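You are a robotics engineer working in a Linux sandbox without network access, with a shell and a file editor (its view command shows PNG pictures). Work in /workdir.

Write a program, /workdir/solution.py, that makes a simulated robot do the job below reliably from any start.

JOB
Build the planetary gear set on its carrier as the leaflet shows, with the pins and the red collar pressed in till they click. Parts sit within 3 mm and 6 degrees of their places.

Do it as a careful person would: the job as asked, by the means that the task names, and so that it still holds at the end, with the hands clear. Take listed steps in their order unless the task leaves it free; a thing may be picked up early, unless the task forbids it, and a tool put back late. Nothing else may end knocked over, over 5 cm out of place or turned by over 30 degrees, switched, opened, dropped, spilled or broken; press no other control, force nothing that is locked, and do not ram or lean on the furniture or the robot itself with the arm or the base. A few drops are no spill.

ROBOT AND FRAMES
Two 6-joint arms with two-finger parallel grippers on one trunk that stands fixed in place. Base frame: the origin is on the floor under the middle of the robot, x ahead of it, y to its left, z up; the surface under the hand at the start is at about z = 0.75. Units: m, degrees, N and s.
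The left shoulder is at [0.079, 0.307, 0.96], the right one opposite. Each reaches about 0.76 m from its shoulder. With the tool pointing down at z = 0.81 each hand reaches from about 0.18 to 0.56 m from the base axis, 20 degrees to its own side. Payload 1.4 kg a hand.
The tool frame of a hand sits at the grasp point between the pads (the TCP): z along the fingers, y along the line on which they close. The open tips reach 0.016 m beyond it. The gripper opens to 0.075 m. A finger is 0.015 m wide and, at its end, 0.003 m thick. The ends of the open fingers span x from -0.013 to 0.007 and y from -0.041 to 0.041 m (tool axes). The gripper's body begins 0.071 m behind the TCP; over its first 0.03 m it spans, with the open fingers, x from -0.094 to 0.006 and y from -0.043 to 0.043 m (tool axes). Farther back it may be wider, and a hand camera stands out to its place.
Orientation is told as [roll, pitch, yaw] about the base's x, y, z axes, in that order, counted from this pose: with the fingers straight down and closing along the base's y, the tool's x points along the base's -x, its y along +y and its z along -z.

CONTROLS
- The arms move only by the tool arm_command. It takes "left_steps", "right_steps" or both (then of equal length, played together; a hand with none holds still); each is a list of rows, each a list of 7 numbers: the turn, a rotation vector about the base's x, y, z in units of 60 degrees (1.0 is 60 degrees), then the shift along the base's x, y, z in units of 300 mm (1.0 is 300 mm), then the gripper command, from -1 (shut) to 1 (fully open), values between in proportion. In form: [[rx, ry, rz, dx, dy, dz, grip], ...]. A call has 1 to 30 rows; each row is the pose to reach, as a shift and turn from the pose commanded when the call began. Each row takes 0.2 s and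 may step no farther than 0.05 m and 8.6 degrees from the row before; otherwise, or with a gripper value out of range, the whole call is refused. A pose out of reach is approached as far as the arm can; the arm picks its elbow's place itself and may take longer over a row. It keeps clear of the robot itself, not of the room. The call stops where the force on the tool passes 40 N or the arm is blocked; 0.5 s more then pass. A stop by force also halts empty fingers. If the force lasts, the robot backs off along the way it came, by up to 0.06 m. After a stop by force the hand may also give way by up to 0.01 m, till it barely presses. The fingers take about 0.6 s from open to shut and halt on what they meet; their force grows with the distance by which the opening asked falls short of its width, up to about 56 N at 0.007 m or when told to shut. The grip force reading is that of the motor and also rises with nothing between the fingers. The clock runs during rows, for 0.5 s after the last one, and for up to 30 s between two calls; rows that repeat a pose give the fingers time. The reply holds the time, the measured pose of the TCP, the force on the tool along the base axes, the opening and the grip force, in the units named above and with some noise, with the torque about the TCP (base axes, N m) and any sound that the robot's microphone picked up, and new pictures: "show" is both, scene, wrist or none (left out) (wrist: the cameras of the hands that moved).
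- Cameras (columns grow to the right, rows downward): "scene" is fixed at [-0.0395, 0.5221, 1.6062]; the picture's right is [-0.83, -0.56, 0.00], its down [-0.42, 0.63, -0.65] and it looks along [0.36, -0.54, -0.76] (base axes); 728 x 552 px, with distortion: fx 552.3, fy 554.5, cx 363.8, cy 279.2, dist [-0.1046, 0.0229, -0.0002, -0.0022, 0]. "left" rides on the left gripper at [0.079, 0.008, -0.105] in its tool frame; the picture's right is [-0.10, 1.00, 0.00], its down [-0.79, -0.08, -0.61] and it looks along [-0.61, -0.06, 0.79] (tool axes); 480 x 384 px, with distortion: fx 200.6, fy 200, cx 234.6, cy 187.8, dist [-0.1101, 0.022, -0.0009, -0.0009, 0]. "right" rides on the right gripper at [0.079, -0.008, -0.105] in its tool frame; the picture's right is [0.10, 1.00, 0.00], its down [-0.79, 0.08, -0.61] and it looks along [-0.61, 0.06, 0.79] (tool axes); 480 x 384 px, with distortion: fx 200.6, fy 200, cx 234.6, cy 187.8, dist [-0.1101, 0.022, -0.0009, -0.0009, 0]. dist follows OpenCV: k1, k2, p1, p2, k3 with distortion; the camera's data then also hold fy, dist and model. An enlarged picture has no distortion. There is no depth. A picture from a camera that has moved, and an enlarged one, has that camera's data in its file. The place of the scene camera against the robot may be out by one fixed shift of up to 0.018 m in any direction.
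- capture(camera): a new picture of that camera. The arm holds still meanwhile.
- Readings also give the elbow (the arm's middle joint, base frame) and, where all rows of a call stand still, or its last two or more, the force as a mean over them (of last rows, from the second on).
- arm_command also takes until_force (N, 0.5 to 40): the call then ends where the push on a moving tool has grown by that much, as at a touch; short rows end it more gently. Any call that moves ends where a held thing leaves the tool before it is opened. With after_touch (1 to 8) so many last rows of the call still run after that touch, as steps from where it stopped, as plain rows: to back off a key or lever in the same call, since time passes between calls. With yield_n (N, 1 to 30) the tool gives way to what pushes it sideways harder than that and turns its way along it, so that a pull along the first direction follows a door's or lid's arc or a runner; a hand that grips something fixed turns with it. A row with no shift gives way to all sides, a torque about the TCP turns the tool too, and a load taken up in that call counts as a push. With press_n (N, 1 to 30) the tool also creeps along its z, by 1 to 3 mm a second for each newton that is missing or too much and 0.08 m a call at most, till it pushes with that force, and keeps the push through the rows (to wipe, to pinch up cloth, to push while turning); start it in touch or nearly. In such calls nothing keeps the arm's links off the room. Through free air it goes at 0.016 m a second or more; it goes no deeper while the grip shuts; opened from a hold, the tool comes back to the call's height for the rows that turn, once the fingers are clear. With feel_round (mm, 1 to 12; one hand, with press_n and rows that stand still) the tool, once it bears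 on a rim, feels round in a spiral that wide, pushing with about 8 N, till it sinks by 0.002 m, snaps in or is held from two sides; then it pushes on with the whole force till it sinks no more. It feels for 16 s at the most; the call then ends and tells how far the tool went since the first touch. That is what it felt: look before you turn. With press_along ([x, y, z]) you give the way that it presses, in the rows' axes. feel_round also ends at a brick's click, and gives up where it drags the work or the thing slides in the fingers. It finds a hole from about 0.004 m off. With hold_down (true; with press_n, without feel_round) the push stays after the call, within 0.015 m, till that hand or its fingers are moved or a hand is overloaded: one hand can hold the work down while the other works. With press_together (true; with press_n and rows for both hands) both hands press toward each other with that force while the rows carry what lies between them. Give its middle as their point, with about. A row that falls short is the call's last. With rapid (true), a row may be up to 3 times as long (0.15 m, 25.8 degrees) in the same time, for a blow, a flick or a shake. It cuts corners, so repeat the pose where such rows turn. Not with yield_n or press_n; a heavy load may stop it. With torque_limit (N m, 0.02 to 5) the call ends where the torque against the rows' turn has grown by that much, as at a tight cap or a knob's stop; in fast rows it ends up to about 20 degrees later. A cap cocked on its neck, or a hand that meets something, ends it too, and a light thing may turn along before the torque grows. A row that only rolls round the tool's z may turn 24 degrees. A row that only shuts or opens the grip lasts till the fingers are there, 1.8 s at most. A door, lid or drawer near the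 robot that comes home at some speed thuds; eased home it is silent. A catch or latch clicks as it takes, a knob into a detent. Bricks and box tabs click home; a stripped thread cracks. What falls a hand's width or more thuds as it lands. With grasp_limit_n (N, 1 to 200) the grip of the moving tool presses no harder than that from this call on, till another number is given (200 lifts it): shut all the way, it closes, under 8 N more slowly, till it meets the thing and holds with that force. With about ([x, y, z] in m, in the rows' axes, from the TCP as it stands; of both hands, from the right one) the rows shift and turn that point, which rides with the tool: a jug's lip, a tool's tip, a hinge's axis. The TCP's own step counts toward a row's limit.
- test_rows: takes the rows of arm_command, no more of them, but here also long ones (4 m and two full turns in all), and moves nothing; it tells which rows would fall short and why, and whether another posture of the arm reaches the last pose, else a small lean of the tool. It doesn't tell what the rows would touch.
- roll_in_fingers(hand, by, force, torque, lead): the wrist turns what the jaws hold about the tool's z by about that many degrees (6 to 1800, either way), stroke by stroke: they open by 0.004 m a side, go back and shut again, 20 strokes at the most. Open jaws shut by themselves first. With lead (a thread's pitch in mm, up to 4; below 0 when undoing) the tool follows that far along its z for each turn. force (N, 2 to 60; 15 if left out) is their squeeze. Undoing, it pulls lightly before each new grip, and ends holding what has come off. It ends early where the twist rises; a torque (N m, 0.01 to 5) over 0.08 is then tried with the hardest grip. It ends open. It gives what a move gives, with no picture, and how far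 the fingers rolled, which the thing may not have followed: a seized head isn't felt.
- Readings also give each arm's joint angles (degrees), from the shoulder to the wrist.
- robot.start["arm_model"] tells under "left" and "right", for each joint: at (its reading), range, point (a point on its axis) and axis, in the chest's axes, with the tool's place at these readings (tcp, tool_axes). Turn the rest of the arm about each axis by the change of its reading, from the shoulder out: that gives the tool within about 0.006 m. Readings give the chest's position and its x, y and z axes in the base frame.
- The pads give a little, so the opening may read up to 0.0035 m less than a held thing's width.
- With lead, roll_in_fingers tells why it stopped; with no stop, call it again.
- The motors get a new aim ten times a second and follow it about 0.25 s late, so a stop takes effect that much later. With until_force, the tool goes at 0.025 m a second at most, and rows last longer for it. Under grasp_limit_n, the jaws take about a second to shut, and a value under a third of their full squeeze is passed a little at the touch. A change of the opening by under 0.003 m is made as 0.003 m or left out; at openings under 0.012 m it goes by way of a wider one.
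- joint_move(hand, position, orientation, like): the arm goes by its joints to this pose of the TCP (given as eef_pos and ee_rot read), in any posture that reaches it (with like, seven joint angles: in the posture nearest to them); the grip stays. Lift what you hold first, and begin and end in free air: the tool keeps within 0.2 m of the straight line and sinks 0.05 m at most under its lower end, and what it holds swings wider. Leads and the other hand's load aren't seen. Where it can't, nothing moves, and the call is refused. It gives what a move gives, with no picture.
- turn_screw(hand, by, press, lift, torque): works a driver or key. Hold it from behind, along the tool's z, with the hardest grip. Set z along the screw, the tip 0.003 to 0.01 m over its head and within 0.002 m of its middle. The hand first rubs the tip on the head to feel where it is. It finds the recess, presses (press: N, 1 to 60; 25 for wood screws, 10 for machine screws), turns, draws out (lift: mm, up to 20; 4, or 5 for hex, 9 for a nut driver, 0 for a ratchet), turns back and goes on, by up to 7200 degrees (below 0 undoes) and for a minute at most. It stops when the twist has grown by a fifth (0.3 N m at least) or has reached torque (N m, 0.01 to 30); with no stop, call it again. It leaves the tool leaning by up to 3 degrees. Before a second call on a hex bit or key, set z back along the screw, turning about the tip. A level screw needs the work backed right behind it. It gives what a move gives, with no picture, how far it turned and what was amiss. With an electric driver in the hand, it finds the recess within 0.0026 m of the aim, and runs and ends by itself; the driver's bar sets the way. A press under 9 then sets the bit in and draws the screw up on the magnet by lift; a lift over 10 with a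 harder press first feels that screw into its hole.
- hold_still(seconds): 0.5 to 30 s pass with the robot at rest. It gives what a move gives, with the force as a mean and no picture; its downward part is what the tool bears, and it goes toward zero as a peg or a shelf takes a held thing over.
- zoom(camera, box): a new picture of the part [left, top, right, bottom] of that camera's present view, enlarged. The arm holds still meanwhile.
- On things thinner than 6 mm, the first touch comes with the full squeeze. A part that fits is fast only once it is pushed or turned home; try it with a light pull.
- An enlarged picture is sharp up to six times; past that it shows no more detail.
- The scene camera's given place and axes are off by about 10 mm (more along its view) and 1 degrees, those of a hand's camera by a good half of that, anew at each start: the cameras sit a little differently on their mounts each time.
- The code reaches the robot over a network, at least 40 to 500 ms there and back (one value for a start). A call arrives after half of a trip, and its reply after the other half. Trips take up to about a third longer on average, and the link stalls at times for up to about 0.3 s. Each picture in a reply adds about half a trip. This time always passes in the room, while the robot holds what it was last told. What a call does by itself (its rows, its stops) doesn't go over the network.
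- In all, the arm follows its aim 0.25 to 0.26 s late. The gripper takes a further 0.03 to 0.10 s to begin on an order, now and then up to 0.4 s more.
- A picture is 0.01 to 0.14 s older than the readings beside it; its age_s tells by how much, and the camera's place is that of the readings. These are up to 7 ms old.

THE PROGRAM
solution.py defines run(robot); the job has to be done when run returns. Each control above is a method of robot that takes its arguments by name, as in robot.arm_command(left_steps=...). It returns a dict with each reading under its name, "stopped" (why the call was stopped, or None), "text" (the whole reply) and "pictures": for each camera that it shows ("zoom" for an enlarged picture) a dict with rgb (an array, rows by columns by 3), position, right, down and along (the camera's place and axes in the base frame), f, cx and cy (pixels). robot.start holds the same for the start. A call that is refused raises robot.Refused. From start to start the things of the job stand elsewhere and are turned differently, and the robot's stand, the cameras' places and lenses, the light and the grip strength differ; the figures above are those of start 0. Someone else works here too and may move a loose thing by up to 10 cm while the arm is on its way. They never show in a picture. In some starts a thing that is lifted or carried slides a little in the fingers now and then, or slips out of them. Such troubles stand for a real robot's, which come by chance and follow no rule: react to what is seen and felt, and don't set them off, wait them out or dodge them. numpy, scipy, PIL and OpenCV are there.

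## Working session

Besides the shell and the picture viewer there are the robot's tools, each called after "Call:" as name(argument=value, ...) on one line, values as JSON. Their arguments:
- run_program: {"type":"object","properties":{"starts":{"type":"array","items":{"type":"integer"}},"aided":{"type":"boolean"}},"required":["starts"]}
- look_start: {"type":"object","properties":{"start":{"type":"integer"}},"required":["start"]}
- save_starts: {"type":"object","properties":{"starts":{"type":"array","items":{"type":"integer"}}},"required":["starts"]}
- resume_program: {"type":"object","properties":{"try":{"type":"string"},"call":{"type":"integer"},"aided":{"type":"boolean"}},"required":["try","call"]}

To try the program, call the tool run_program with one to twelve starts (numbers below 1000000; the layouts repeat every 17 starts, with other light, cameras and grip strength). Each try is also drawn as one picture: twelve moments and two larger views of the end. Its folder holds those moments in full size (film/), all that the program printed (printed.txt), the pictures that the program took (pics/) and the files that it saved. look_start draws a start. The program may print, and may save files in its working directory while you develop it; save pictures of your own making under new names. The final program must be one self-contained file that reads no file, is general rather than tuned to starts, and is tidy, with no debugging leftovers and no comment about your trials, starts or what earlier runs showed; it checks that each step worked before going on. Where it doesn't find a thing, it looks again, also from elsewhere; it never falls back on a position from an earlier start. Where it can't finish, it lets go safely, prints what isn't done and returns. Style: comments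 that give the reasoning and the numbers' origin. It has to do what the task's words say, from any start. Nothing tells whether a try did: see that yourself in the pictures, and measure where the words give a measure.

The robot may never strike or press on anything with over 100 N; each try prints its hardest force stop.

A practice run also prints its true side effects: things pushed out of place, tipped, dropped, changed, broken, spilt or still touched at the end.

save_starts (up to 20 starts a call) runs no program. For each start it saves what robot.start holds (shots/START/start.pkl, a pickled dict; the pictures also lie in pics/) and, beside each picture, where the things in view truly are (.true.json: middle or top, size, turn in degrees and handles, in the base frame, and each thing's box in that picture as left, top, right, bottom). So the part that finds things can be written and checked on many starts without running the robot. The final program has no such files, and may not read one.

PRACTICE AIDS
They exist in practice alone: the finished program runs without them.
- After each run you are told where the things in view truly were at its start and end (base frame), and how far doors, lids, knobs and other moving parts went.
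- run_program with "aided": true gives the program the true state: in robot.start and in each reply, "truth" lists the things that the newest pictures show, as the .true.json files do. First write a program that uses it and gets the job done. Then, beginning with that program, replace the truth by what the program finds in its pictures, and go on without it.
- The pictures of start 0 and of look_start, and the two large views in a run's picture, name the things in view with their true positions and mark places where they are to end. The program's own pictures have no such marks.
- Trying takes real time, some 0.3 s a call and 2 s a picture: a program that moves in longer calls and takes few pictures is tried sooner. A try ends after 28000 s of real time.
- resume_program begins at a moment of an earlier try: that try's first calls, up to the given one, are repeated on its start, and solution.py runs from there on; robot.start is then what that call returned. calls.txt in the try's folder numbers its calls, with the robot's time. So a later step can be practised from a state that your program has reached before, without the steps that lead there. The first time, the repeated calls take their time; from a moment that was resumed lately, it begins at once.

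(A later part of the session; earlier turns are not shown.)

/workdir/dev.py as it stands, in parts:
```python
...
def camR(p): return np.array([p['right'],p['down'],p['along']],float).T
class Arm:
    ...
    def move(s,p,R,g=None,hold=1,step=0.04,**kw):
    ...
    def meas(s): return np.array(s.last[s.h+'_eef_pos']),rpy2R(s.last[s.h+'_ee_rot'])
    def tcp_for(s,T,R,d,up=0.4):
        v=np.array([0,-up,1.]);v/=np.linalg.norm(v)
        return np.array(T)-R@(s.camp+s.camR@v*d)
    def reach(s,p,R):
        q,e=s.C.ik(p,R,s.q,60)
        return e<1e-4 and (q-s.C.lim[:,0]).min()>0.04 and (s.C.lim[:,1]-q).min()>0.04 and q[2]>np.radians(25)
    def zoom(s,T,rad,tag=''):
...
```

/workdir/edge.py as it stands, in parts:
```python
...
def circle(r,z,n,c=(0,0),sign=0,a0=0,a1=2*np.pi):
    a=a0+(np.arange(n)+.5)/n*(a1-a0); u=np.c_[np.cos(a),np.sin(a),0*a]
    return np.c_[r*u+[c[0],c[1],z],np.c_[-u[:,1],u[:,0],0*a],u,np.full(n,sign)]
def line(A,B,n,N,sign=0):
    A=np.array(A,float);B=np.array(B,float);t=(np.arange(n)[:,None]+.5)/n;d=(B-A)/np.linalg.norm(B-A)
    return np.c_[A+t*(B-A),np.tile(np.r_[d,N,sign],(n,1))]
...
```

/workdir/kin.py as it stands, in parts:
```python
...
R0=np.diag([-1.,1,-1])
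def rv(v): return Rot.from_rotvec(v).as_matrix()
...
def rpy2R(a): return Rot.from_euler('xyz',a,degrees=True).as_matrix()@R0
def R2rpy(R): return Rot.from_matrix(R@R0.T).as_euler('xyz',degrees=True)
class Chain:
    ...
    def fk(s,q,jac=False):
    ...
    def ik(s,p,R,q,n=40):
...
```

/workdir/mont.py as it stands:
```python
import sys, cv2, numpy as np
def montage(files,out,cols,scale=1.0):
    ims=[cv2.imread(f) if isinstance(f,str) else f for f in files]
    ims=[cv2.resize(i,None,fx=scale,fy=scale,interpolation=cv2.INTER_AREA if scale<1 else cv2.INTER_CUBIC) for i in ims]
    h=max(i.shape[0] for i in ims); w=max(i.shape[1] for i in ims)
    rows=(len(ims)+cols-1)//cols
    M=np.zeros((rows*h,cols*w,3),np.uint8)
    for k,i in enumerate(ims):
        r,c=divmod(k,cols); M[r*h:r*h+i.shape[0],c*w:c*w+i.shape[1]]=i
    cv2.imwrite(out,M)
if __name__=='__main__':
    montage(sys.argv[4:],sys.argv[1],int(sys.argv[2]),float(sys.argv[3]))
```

View /workdir/v/a.png

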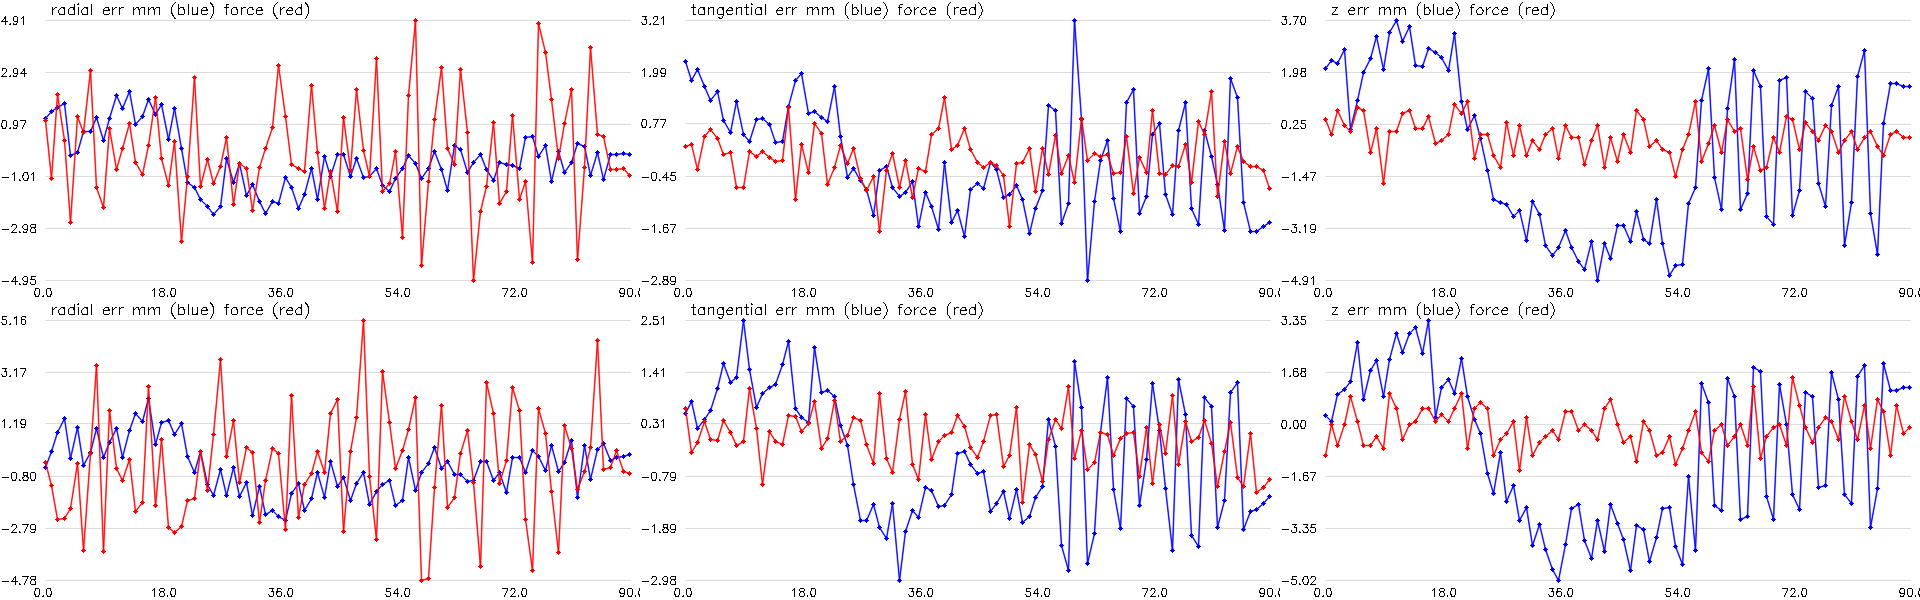

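```bash
cd /workdir
cat > solution.py <<'E'
import sys; sys.path.insert(0,'/workdir')
from dev import *
def run(robot):
    L=Arm(robot,'left');R=Arm(robot,'right')
    T={}
    for t in robot.start['truth']: T.setdefault(t['name'],[]).append(t)
    L.move([0.3,0.4,0.98],R0)
    def views(A,name,c,rad,vs):
        sg=1 if A is L else -1; az=np.degrees(np.arctan2(c[1]-0.3*sg,c[0]-0.06))
        for psi,th,d,up in vs:
            Rm=rpy2R([0,th,az+psi]); p=A.tcp_for(c,Rm,d,up)
            if p[2]<0.79 or not A.reach(p,Rm): print('skip',name,psi,th,p); continue
            A.move(A.p*[1,1,0]+[0,0,max(A.p[2],0.86)],A.R);A.move(p*[1,1,0]+[0,0,max(p[2],0.86)],Rm);A.move(p,Rm); A.zoom(c,rad,name)
    V=[(0,12,.18,.35),(0,-25,.17,.3)]
    for n,rad in(('centre gear',.045),('lock collar',.045),('needle thrust bearing',.045),('star plate',.075),('ring gear',.09)):
        views(R,n,T[n][0]['centre'],rad,V if rad<.07 else [(0,5,.21,.35),(0,-25,.2,.3)])
    R.move([0.3,-0.4,0.98],R0)
    views(L,'pinion',[0.432,0.198,0.76],.04,[(60,12,.18,.35),(0,-25,.17,.3)])
    views(L,'pin',[0.25,0.117,0.756],.04,V)
    views(L,'rack',[0.31,0.13,0.76],.11,[(0,0,.25,.35)])
    for yaw,g in((-10,1),(-10,-1),(-100,1),(-55,-.5)):
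        L.move([0.46,0.,0.9],rpy2R([0,-10,yaw]),g,hold=3)
        P=robot.start['pictures']['scene'];c=camR(P).T@(L.meas()[0]+[0,0,.035]-P['position']);u=c[:2]/c[2]*P['f']+[P['cx'],P['cy']]
        z=robot.zoom(camera='scene',box=[int(u[0]-62),int(u[1]-47),int(u[0]+62),int(u[1]+47)])['pictures']['zoom']
        L.log.append(dict(tag='finger',pic=z,read=L.meas()))
    pickle.dump(dict(start=robot.start,log=R.log+L.log),open('log.pkl','wb'))
E
```

```text
(no output)
```

Call:
run_program(starts=[10], aided=true)

```text
start 10: the program ran to its end; ended at 91 s after 70 calls; force stops 0; side effects: none; picture: runs/007_start10/film.png
truly, at the start (base frame, m): needle thrust bearing middle [0.305, -0.088, 0.764], turned -90.0 degrees; centre gear middle [0.262, -0.231, 0.761], turned 138.0 degrees; planet pinion middle [0.526, 0.227, 0.76], turned 90.0 degrees; planet pinion middle [0.432, 0.198, 0.76], turned -92.0 degrees; planet pinion middle [0.451, -0.172, 0.76], turned -66.0 degrees; planet pinion middle [0.492, 0.308, 0.76], turned -169.0 degrees; ring gear middle [0.371, -0.284, 0.76], turned -93.0 degrees; star plate middle [0.305, 0.006, 0.764], turned -45.0 degrees; pinion pin middle [0.436, 0.333, 0.756], turned -138.0 degrees; pinion pin middle [0.25, 0.117, 0.756], turned 10.0 degrees; pinion pin middle [0.369, 0.188, 0.756], turned 77.0 degrees; pinion pin middle [0.271, 0.201, 0.756], turned -172.0 degrees; lock collar middle [0.278, -0.151, 0.756], turned 125.0 degrees; bore plug middle [0.31, 0.456, 0.76], turned -90.0 degrees; bore plug middle [0.31, 0.404, 0.76], turned -90.0 degrees; bore plug middle [0.31, 0.508, 0.76], turned -90.0 degrees
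truly, at the end (base frame, m): needle thrust bearing middle [0.305, -0.088, 0.764], turned -90.0 degrees; centre gear middle [0.262, -0.231, 0.761], turned 138.0 degrees; planet pinion middle [0.526, 0.227, 0.76], turned 90.0 degrees; planet pinion middle [0.432, 0.198, 0.76], turned -92.0 degrees; planet pinion middle [0.451, -0.172, 0.76], turned -66.0 degrees; planet pinion middle [0.492, 0.308, 0.76], turned -169.0 degrees; ring gear middle [0.371, -0.284, 0.76], turned -93.0 degrees; star plate middle [0.305, 0.006, 0.764], turned -45.0 degrees; pinion pin middle [0.436, 0.333, 0.756], turned -138.0 degrees; pinion pin middle [0.25, 0.117, 0.756], turned 10.0 degrees; pinion pin middle [0.369, 0.188, 0.756], turned 77.0 degrees; pinion pin middle [0.271, 0.201, 0.756], turned -172.0 degrees; lock collar middle [0.278, -0.151, 0.756], turned 125.0 degrees; planet carrier middle [0.46, -0.03, 0.786], turned -90.0 degrees; leaflet middle [0.689, -0.094, 0.883], turned -89.0 degrees; bore plug middle [0.31, 0.404, 0.76], turned -90.0 degrees
```

```bash
cd /workdir; python3 mont.py v/a.png 4 1 $(ls runs/007*/pics/*zoom.png | head -16);  python3 mont.py v/b.png 2 1 $(ls runs/007*/pics/*zoom.png | tail -4)
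```

```text
(no output)
```

View /workdir/v/a.png

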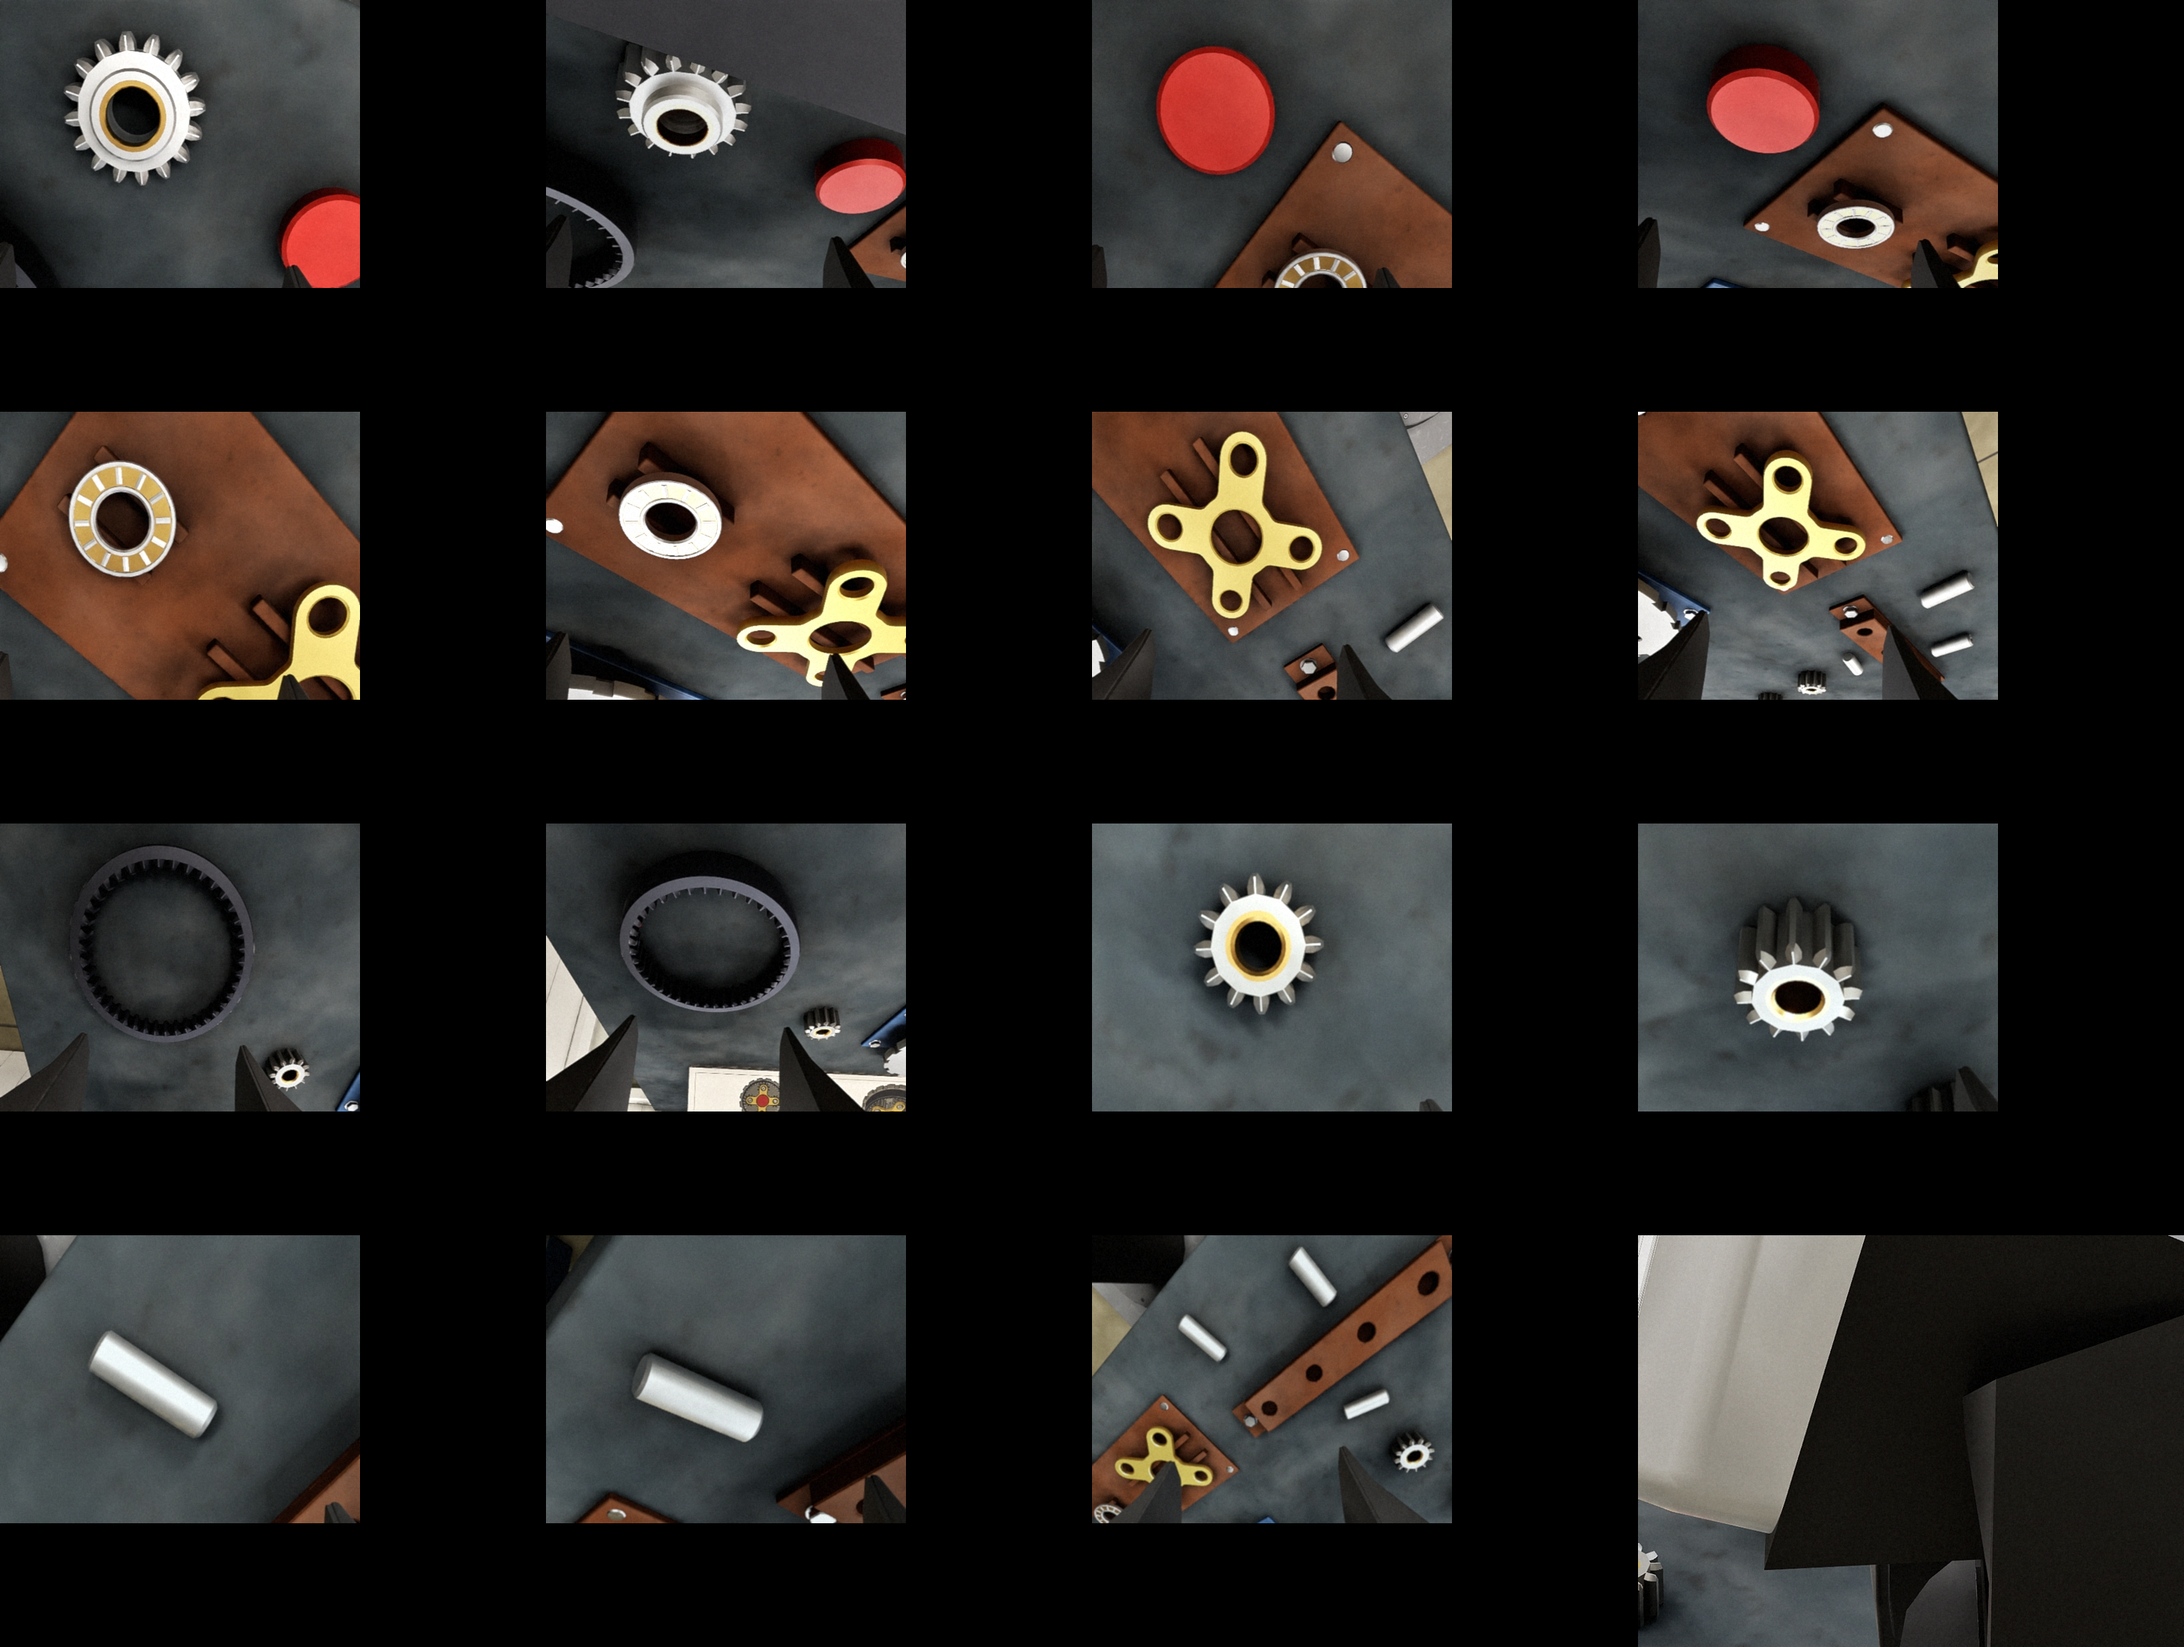

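View /workdir/v/b.png

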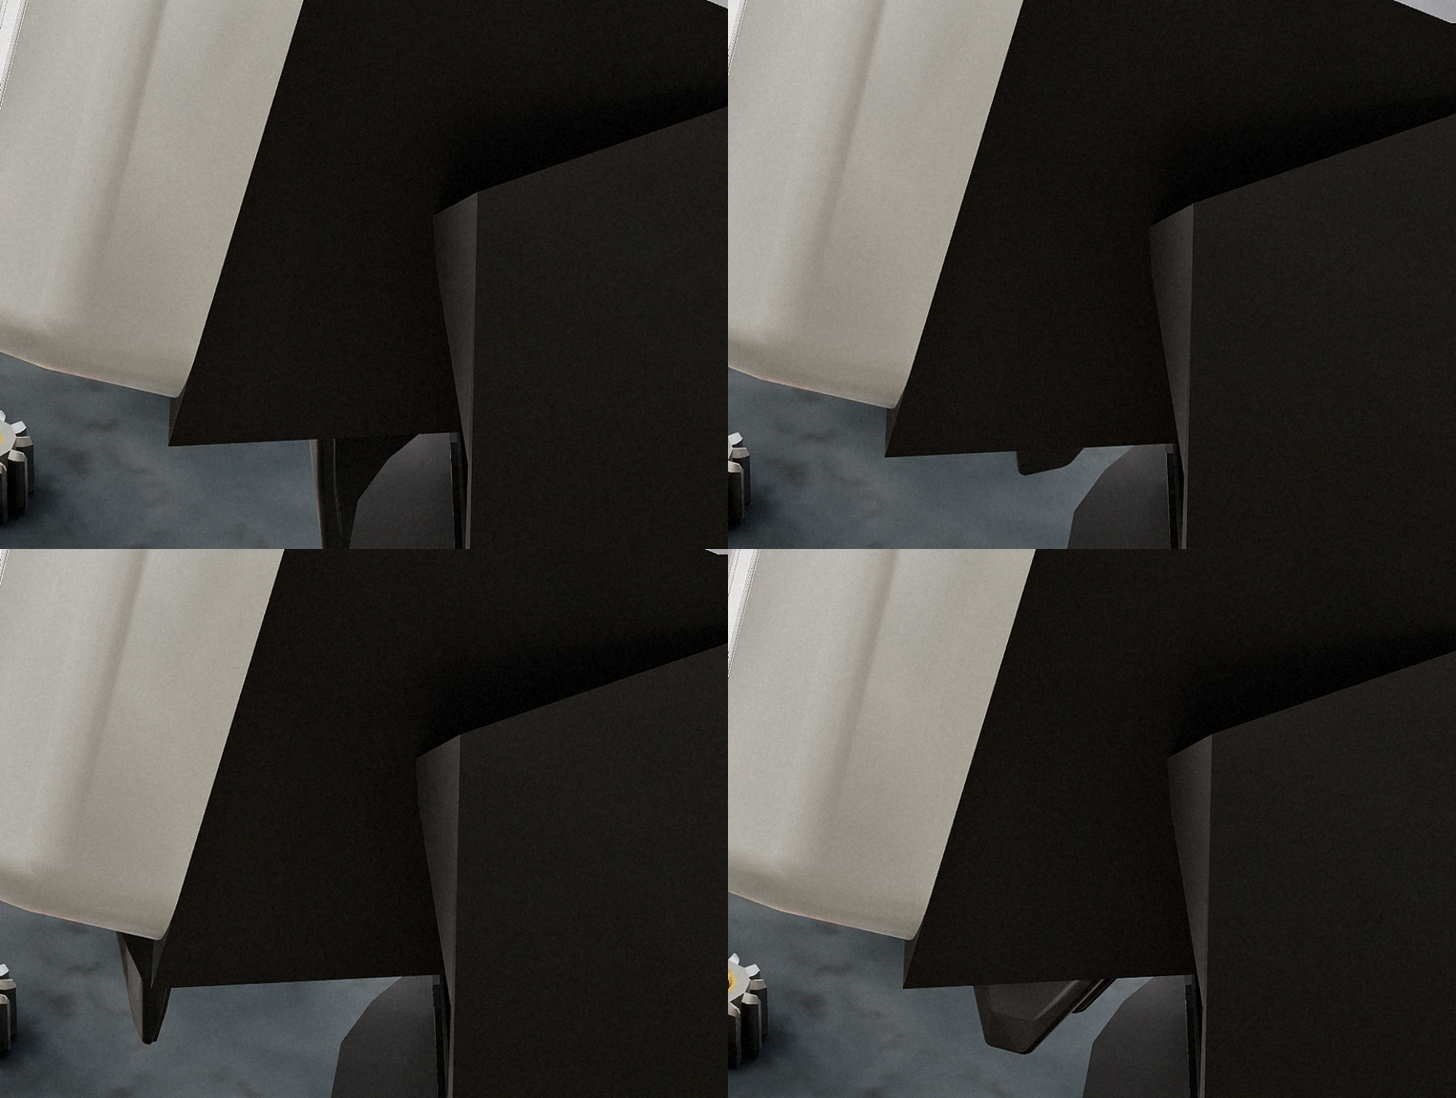

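```bash
cd /workdir
cat > solution.py <<'E'
import sys; sys.path.insert(0,'/workdir')
from dev import *
def run(robot):
    L=Arm(robot,'left');R=Arm(robot,'right')
    P=robot.start['pictures']['scene'];p=np.array([0.53,0.05,0.93])
    d=p-P['position'];d/=np.linalg.norm(d);z=np.array([0,0,-1.]);z-=d*(z@d);z/=np.linalg.norm(z)
    L.move([0.45,0.2,0.95],R0)
    for k,g in(('y',-1),('x',1),('x',-1),('x',-.6)):
        if k=='y': y=d;x=np.cross(y,z)
        else: x=d;y=np.cross(z,x)
        Rm=np.c_[x,y,z]; print(L.reach(p,Rm))
        L.move(p,Rm,g,hold=3)
        c=camR(P).T@(L.meas()[0]-z*.03-P['position']);u=c[:2]/c[2]*P['f']+[P['cx'],P['cy']]
        zz=robot.zoom(camera='scene',box=[int(u[0]-62),int(u[1]-47),int(u[0]+62),int(u[1]+47)])['pictures']['zoom']
        L.log.append(dict(tag='finger',pic=zz,read=L.meas(),gap=L.last['left_finger_gap']))
    pickle.dump(dict(start=robot.start,log=R.log+L.log),open('log.pkl','wb'))
E
```

```text
(no output)
```

Call:
run_program(starts=[4])

```text
start 4: the program ran to its end; ended at 11 s after 9 calls; force stops 0; side effects: none; picture: runs/008_start4/film.png
truly, at the start (base frame, m): needle thrust bearing middle [0.345, 0.012, 0.764], turned -89.0 degrees; centre gear middle [0.348, -0.1, 0.761], turned 60.0 degrees; planet pinion middle [0.667, 0.331, 0.76], turned 5.0 degrees; planet pinion middle [0.497, 0.393, 0.76], turned -19.0 degrees; planet pinion middle [0.515, 0.179, 0.76], turned -156.0 degrees; planet pinion middle [0.506, 0.242, 0.76], turned 31.0 degrees; ring gear middle [0.482, -0.155, 0.76], turned 2.0 degrees; star plate middle [0.355, 0.106, 0.764], turned -45.0 degrees; pinion pin middle [0.546, 0.327, 0.756], turned -6.0 degrees; pinion pin middle [0.441, 0.196, 0.756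], turned 169.0 degrees; pinion pin middle [0.315, 0.24, 0.756], turned 144.0 degrees; pinion pin middle [0.503, 0.451, 0.756], turned 104.0 degrees; lock collar middle [0.37, -0.207, 0.756], turned -96.0 degrees; planet carrier middle [0.51, 0.07, 0.786], turned -90.0 degrees; bore plug middle [0.36, 0.504, 0.76], turned -90.0 degrees; bore plug middle [0.36, 0.556, 0.76], turned -90.0 degrees
truly, at the end (base frame, m): needle thrust bearing middle [0.345, 0.012, 0.764], turned -89.0 degrees; centre gear middle [0.348, -0.1, 0.761], turned 60.0 degrees; planet pinion middle [0.667, 0.331, 0.76], turned 5.0 degrees; planet pinion middle [0.497, 0.393, 0.76], turned -19.0 degrees; planet pinion middle [0.515, 0.179, 0.76], turned -156.0 degrees; planet pinion middle [0.506, 0.242, 0.76], turned 31.0 degrees; ring gear middle [0.482, -0.155, 0.76], turned 2.0 degrees; star plate middle [0.355, 0.106, 0.764], turned -45.0 degrees; pinion pin middle [0.546, 0.327, 0.756], turned -6.0 degrees; pinion pin middle [0.441, 0.196, 0.756], turned 169.0 degrees; pinion pin middle [0.315, 0.24, 0.756], turned 144.0 degrees; pinion pin middle [0.503, 0.451, 0.756], turned 104.0 degrees; lock collar middle [0.37, -0.207, 0.756], turned -96.0 degrees; planet carrier middle [0.51, 0.07, 0.786], turned -90.0 degrees; leaflet middle [0.73, 0.016, 0.883], turned -78.0 degrees; bore plug middle [0.36, 0.504, 0.76], turned -90.0 degrees
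False
False
False
False
```

```bash
cd /workdir; cat > t6.py <<'E'
import pickle,cv2,numpy as np,glob
from dev import *
from mont import montage
D=pickle.load(open(glob.glob('runs/008*/log.pkl')[0],'rb'));ims=[]
for k,l in enumerate(D['log']):
    p=l['pic'];t,R=l['read'];a=R[:,0] if k==0 else R[:,1]
    g=(np.arange(720)/6-60)/1e3;gz=(np.arange(600)/6-65)/1e3
    W=t+g[None,:,None]*a+gz[:,None,None]*R[:,2]-p['position'];C=W@camR(p)
    im=cv2.remap(p['rgb'],(p['f']*C[...,0]/C[...,2]+p['cx']).astype('f'),(p['f']*C[...,1]/C[...,2]+p['cy']).astype('f'),cv2.INTER_CUBIC)[...,::-1]
    im=(255*(im/255.)**.55).astype(np.uint8).copy()
    for i in range(0,720,60): cv2.line(im,(i,0),(i,600),(0,160,0),1)
    for i in range(30,600,60): cv2.line(im,(0,i),(720,i),(0,160,0),1)
    cv2.circle(im,(360,390),4,(0,0,255),-1);cv2.putText(im,str(l['gap']),(5,20),0,.7,(0,0,255),2);ims.append(im)
montage(ims,'v/a.png',2)
E
python3 t6.py
```

```text
(no output)
```

View /workdir/v/a.png

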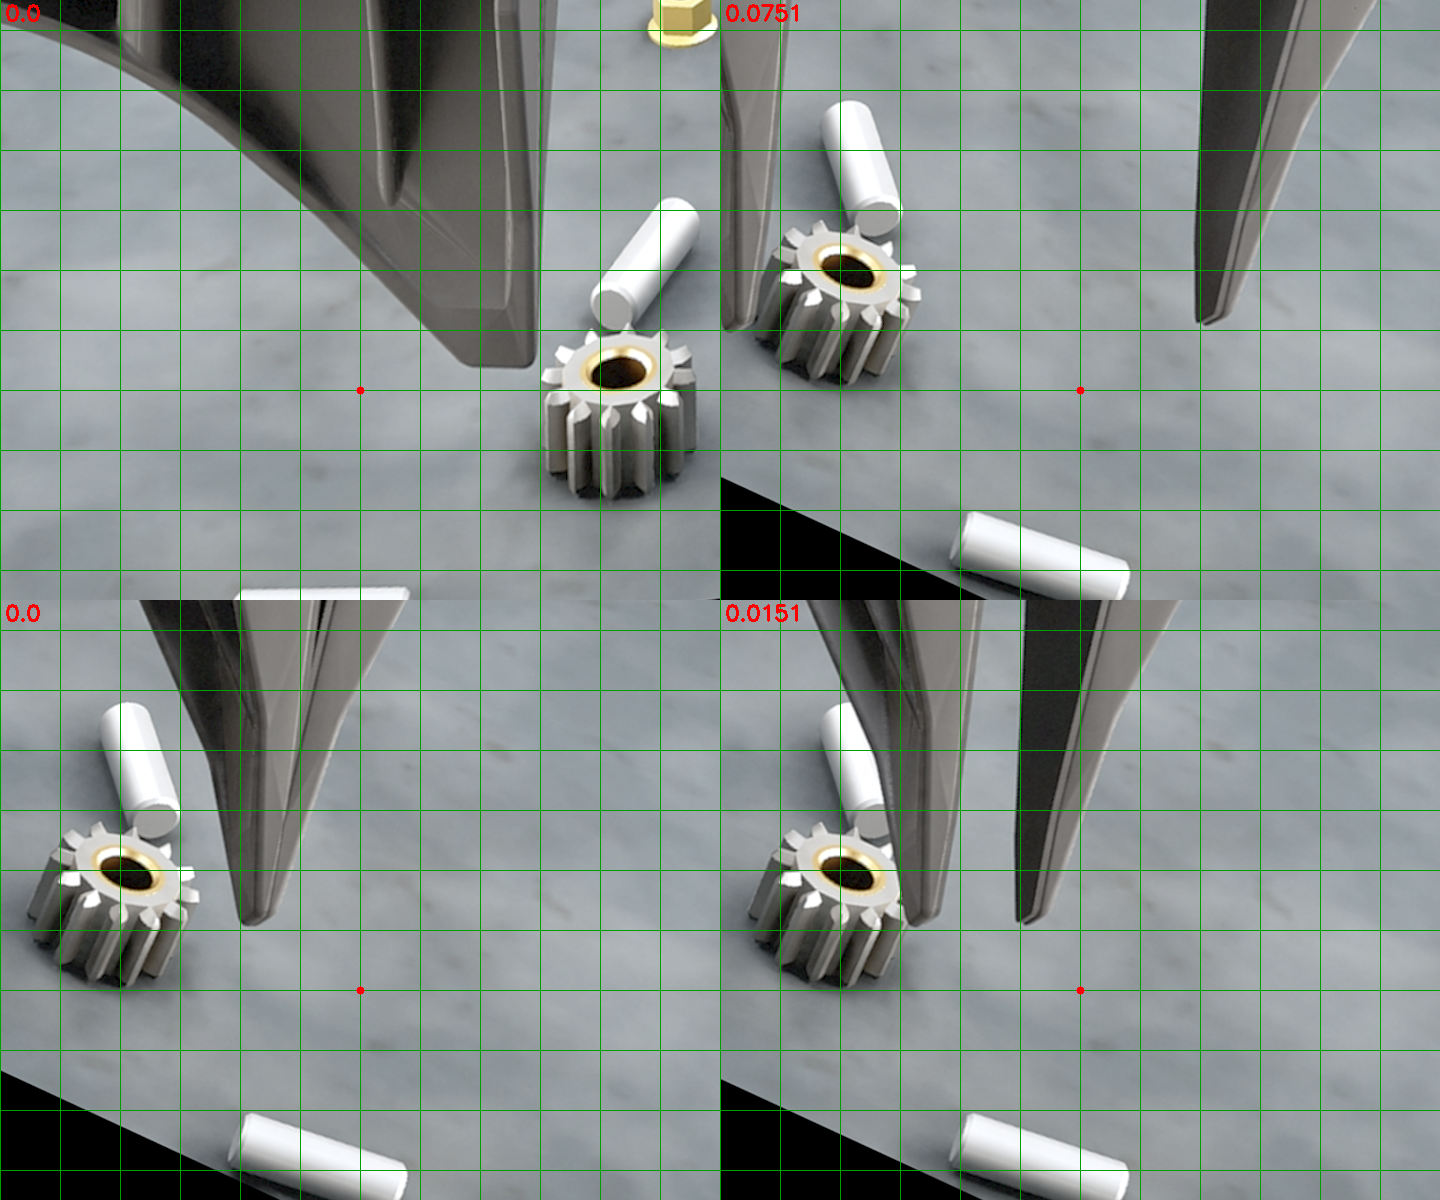

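```bash
cd /workdir
cat > t7.py <<'E'
import pickle,cv2,numpy as np,glob
from dev import *
from mont import montage
D=pickle.load(open(glob.glob('runs/007*/log.pkl')[0],'rb'))['log']
def crop(i,u,v,w):
    im=D[i]['pic']['rgb'][...,::-1];s=620/(2*w)
    return cv2.warpAffine(im,np.array([[s,0,-(u-w)*s],[0,s,-(v-w)*s]]),(620,620),flags=cv2.INTER_CUBIC)
g=lambda im:(255*(im/255.)**.5).astype(np.uint8)
montage([crop(0,180,145,115),crop(1,182,140,105),crop(10,222,165,105),crop(11,215,195,105),g(crop(8,215,90,75)),g(crop(9,220,110,90))],'v/a.png',3)
E
python3 t7.py
```

```text
(no output)
```

View /workdir/v/a.png

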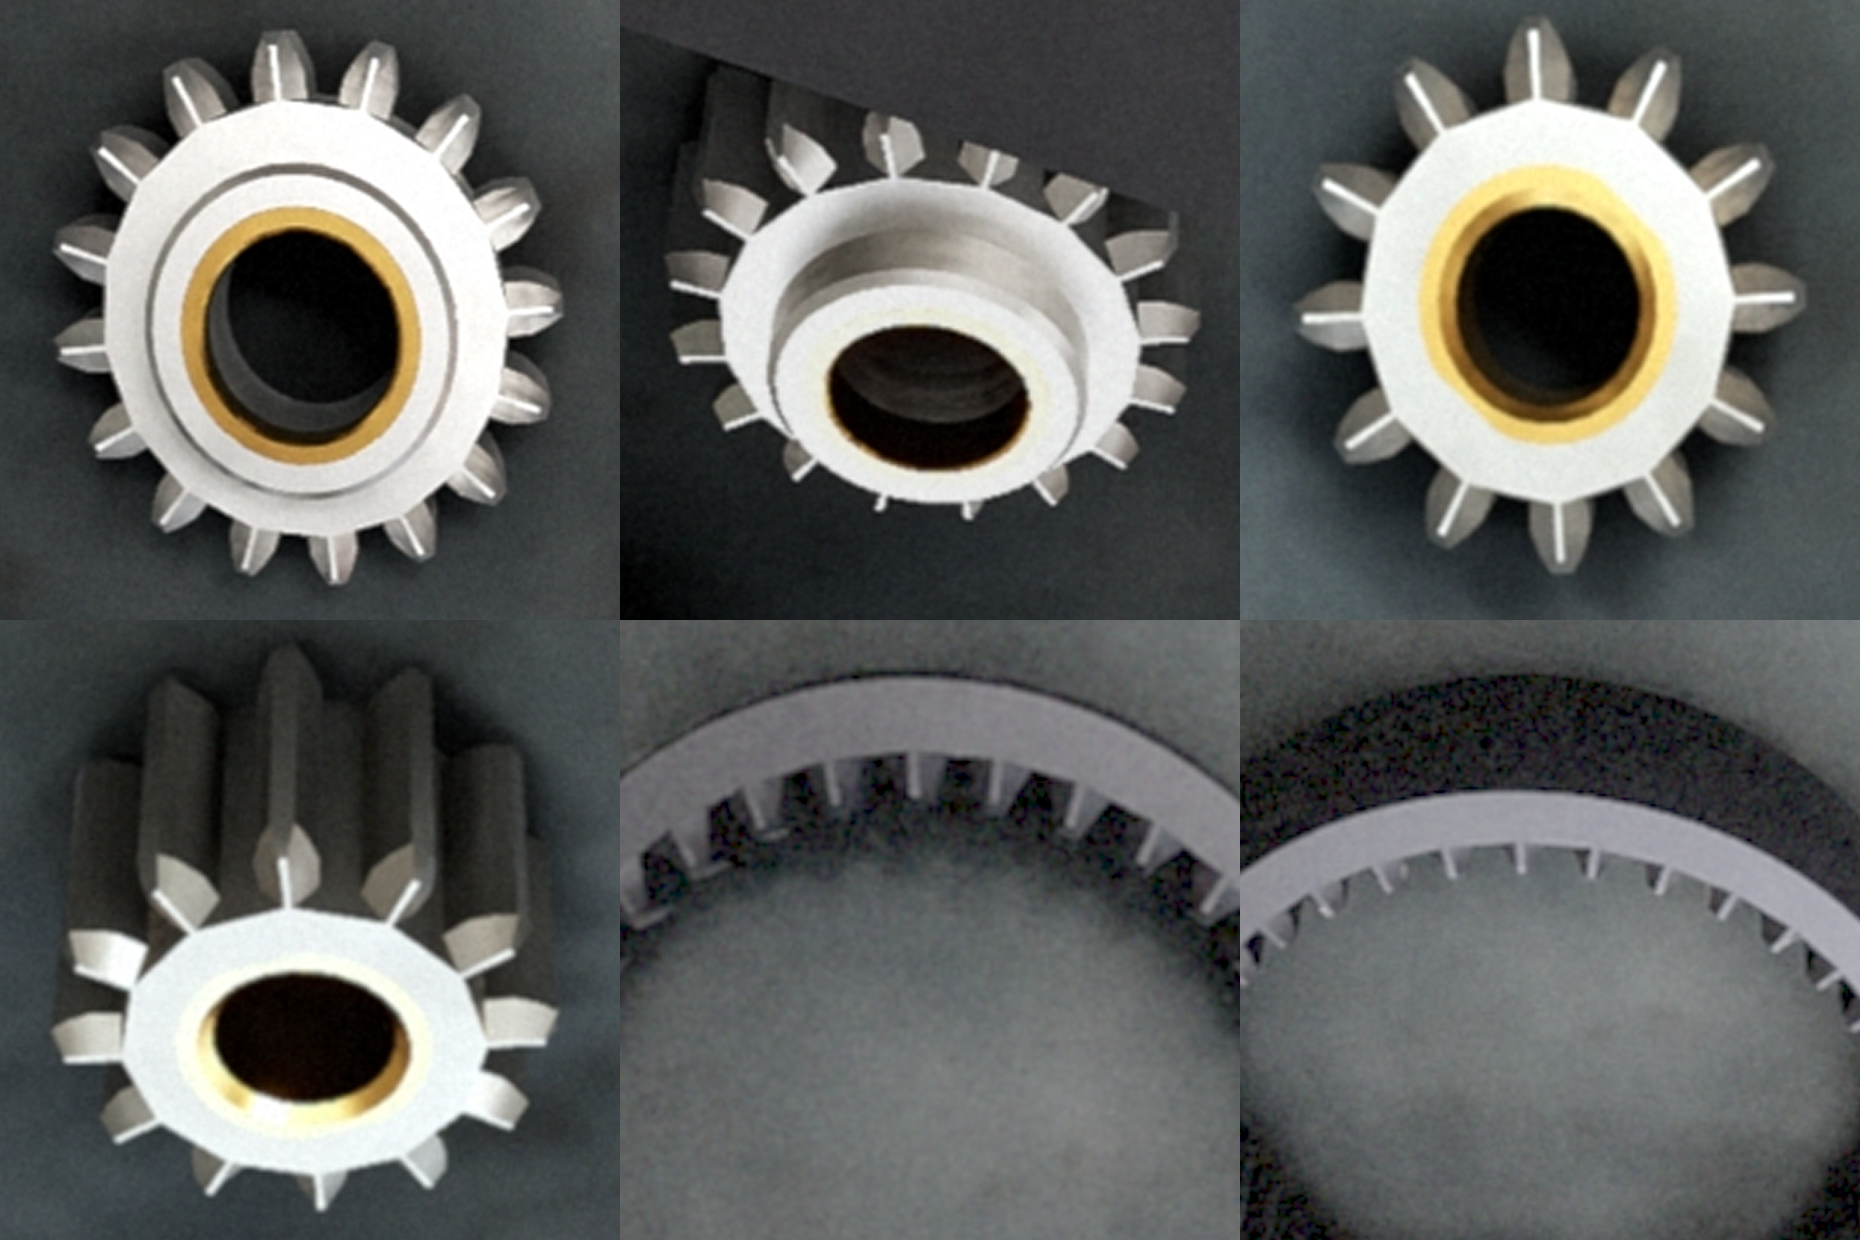

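```bash
cd /workdir
cat > solution.py <<'E'
import sys; sys.path.insert(0,'/workdir')
from dev import *
def run(robot):
    L=Arm(robot,'left');R=Arm(robot,'right');log=[]
    def rec(A,tag):
        r=A.last;h=A.h;q0=np.radians(np.array(r[h+'_joint angles'])[[0,1,3,4,5,6]])
        q,_=A.C.ik(*A.meas(),q0);qc,_=A.C.ik(A.p,A.R,q0)
        log.append((tag,q,qc,A.C.fk(q,True)[2],np.r_[r[h+'_ft_force'],r[h+'_torque']],A.meas()[0]-A.p,r['stopped'],r['text'] if r['stopped'] else ''))
    Rm=rpy2R([0,-25,0]);p=np.array([0.57,-0.3,0.80])
    R.move([0.4,-0.3,0.95],Rm,-1);R.move(p,Rm);rec(R,'free')
    for z in np.arange(0.775,0.72,-0.005):
        R.move([p[0],p[1],z],Rm);rec(R,'z%.3f'%z)
    for d in([0,.004,0],[0,.008,0],[0,-.006,0],[.004,0,0],[-.005,0,0]):
        R.move(np.array([p[0],p[1],0.735])+d,Rm);rec(R,'lat')
    for a in([3,0,0],[-3,0,0],[0,3,0],[0,-3,0],[0,0,3],[0,0,-3]):
        R.move([p[0],p[1],0.735],rv(np.radians(a))@Rm);rec(R,'rot')
    R.move(p,Rm);rec(R,'free')
    R.move(p-[0,0,.06],Rm,step=.005,until_force=8);rec(R,'until8')
    R.p,R.R=R.meas();R.move(R.p+[0,0,.04],R.R);rec(R,'up');R.move(R.p-[0,0,.01],R.R);rec(R,'down')
    Rm=rpy2R([0,-62,0]);p=np.array([0.62,-0.3,0.84])
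    R.move(R.p+[0,0,.05],R.R);R.move(p,Rm);rec(R,'free')
    R.move(p-[0,0,.08],Rm,step=.005,until_force=6,show='both');rec(R,'cam');print(R.meas()[0],R2rpy(R.meas()[1]),R.last['right_torque'],R.last['right_ft_force'])
    P=robot.start['pictures']['scene'];c=camR(P).T@(R.meas()[0]+R.meas()[1]@R.camp*.7-P['position']);u=c[:2]/c[2]*P['f']+[P['cx'],P['cy']]
    robot.zoom(camera='scene',box=[int(u[0]-120),int(u[1]-110),int(u[0]+120),int(min(552,u[1]+70))])
    R.p,R.R=R.meas();R.move(R.p+[0,0,.1],R.R)
    pickle.dump(log,open('log.pkl','wb'))
E
```

```text
(no output)
```

Call:
run_program(starts=[4])

```text
start 4: the program ran to its end; ended at 45 s after 34 calls; force stops 0; side effects: none; picture: runs/009_start4/film.png
truly, at the start (base frame, m): needle thrust bearing middle [0.345, 0.012, 0.764], turned -89.0 degrees; centre gear middle [0.348, -0.1, 0.761], turned 60.0 degrees; planet pinion middle [0.667, 0.331, 0.76], turned 5.0 degrees; planet pinion middle [0.497, 0.393, 0.76], turned -19.0 degrees; planet pinion middle [0.515, 0.179, 0.76], turned -156.0 degrees; planet pinion middle [0.506, 0.242, 0.76], turned 31.0 degrees; ring gear middle [0.482, -0.155, 0.76], turned 2.0 degrees; star plate middle [0.355, 0.106, 0.764], turned -45.0 degrees; pinion pin middle [0.546, 0.327, 0.756], turned -6.0 degrees; pinion pin middle [0.441, 0.196, 0.756], turned 169.0 degrees; pinion pin middle [0.315, 0.24, 0.756], turned 144.0 degrees; pinion pin middle [0.503, 0.451, 0.756], turned 104.0 degrees; lock collar middle [0.37, -0.207, 0.756], turned -96.0 degrees; planet carrier middle [0.51, 0.07, 0.786], turned -90.0 degrees; bore plug middle [0.36, 0.504, 0.76], turned -90.0 degrees; bore plug middle [0.36, 0.556, 0.76], turned -90.0 degrees
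truly, at the end (base frame, m): needle thrust bearing middle [0.345, 0.012, 0.764], turned -89.0 degrees; centre gear middle [0.348, -0.1, 0.761], turned 60.0 degrees; planet pinion middle [0.667, 0.331, 0.76], turned 5.0 degrees; planet pinion middle [0.497, 0.393, 0.76], turned -19.0 degrees; planet pinion middle [0.515, 0.179, 0.76], turned -156.0 degrees; planet pinion middle [0.506, 0.242, 0.76], turned 31.0 degrees; ring gear middle [0.482, -0.155, 0.76], turned 2.0 degrees; star plate middle [0.355, 0.106, 0.764], turned -45.0 degrees; pinion pin middle [0.546, 0.327, 0.756], turned -6.0 degrees; pinion pin middle [0.441, 0.196, 0.756], turned 169.0 degrees; pinion pin middle [0.315, 0.24, 0.756], turned 144.0 degrees; pinion pin middle [0.503, 0.451, 0.756], turned 104.0 degrees; lock collar middle [0.37, -0.207, 0.756], turned -96.0 degrees; planet carrier middle [0.51, 0.07, 0.786], turned -90.0 degrees; leaflet middle [0.73, 0.016, 0.883], turned -78.0 degrees; bore plug middle [0.36, 0.504, 0.76], turned -90.0 degrees
STOP stopped in row 11 (right hand): the force on the tool changed by as much as was asked; the commanded pose now lies on the row's line, as far along as the tool got
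STOP stopped in row 17 (right hand): the force on the tool changed by as much as was asked; the commanded pose now lies on the row's line, as far along as the tool got
[ 0.6215 -0.2993  0.775 ] [ -0.3 -62.9   0.5] [-0.03, -0.03, 0.02] [-0.5, -0.5, -0.5]
```

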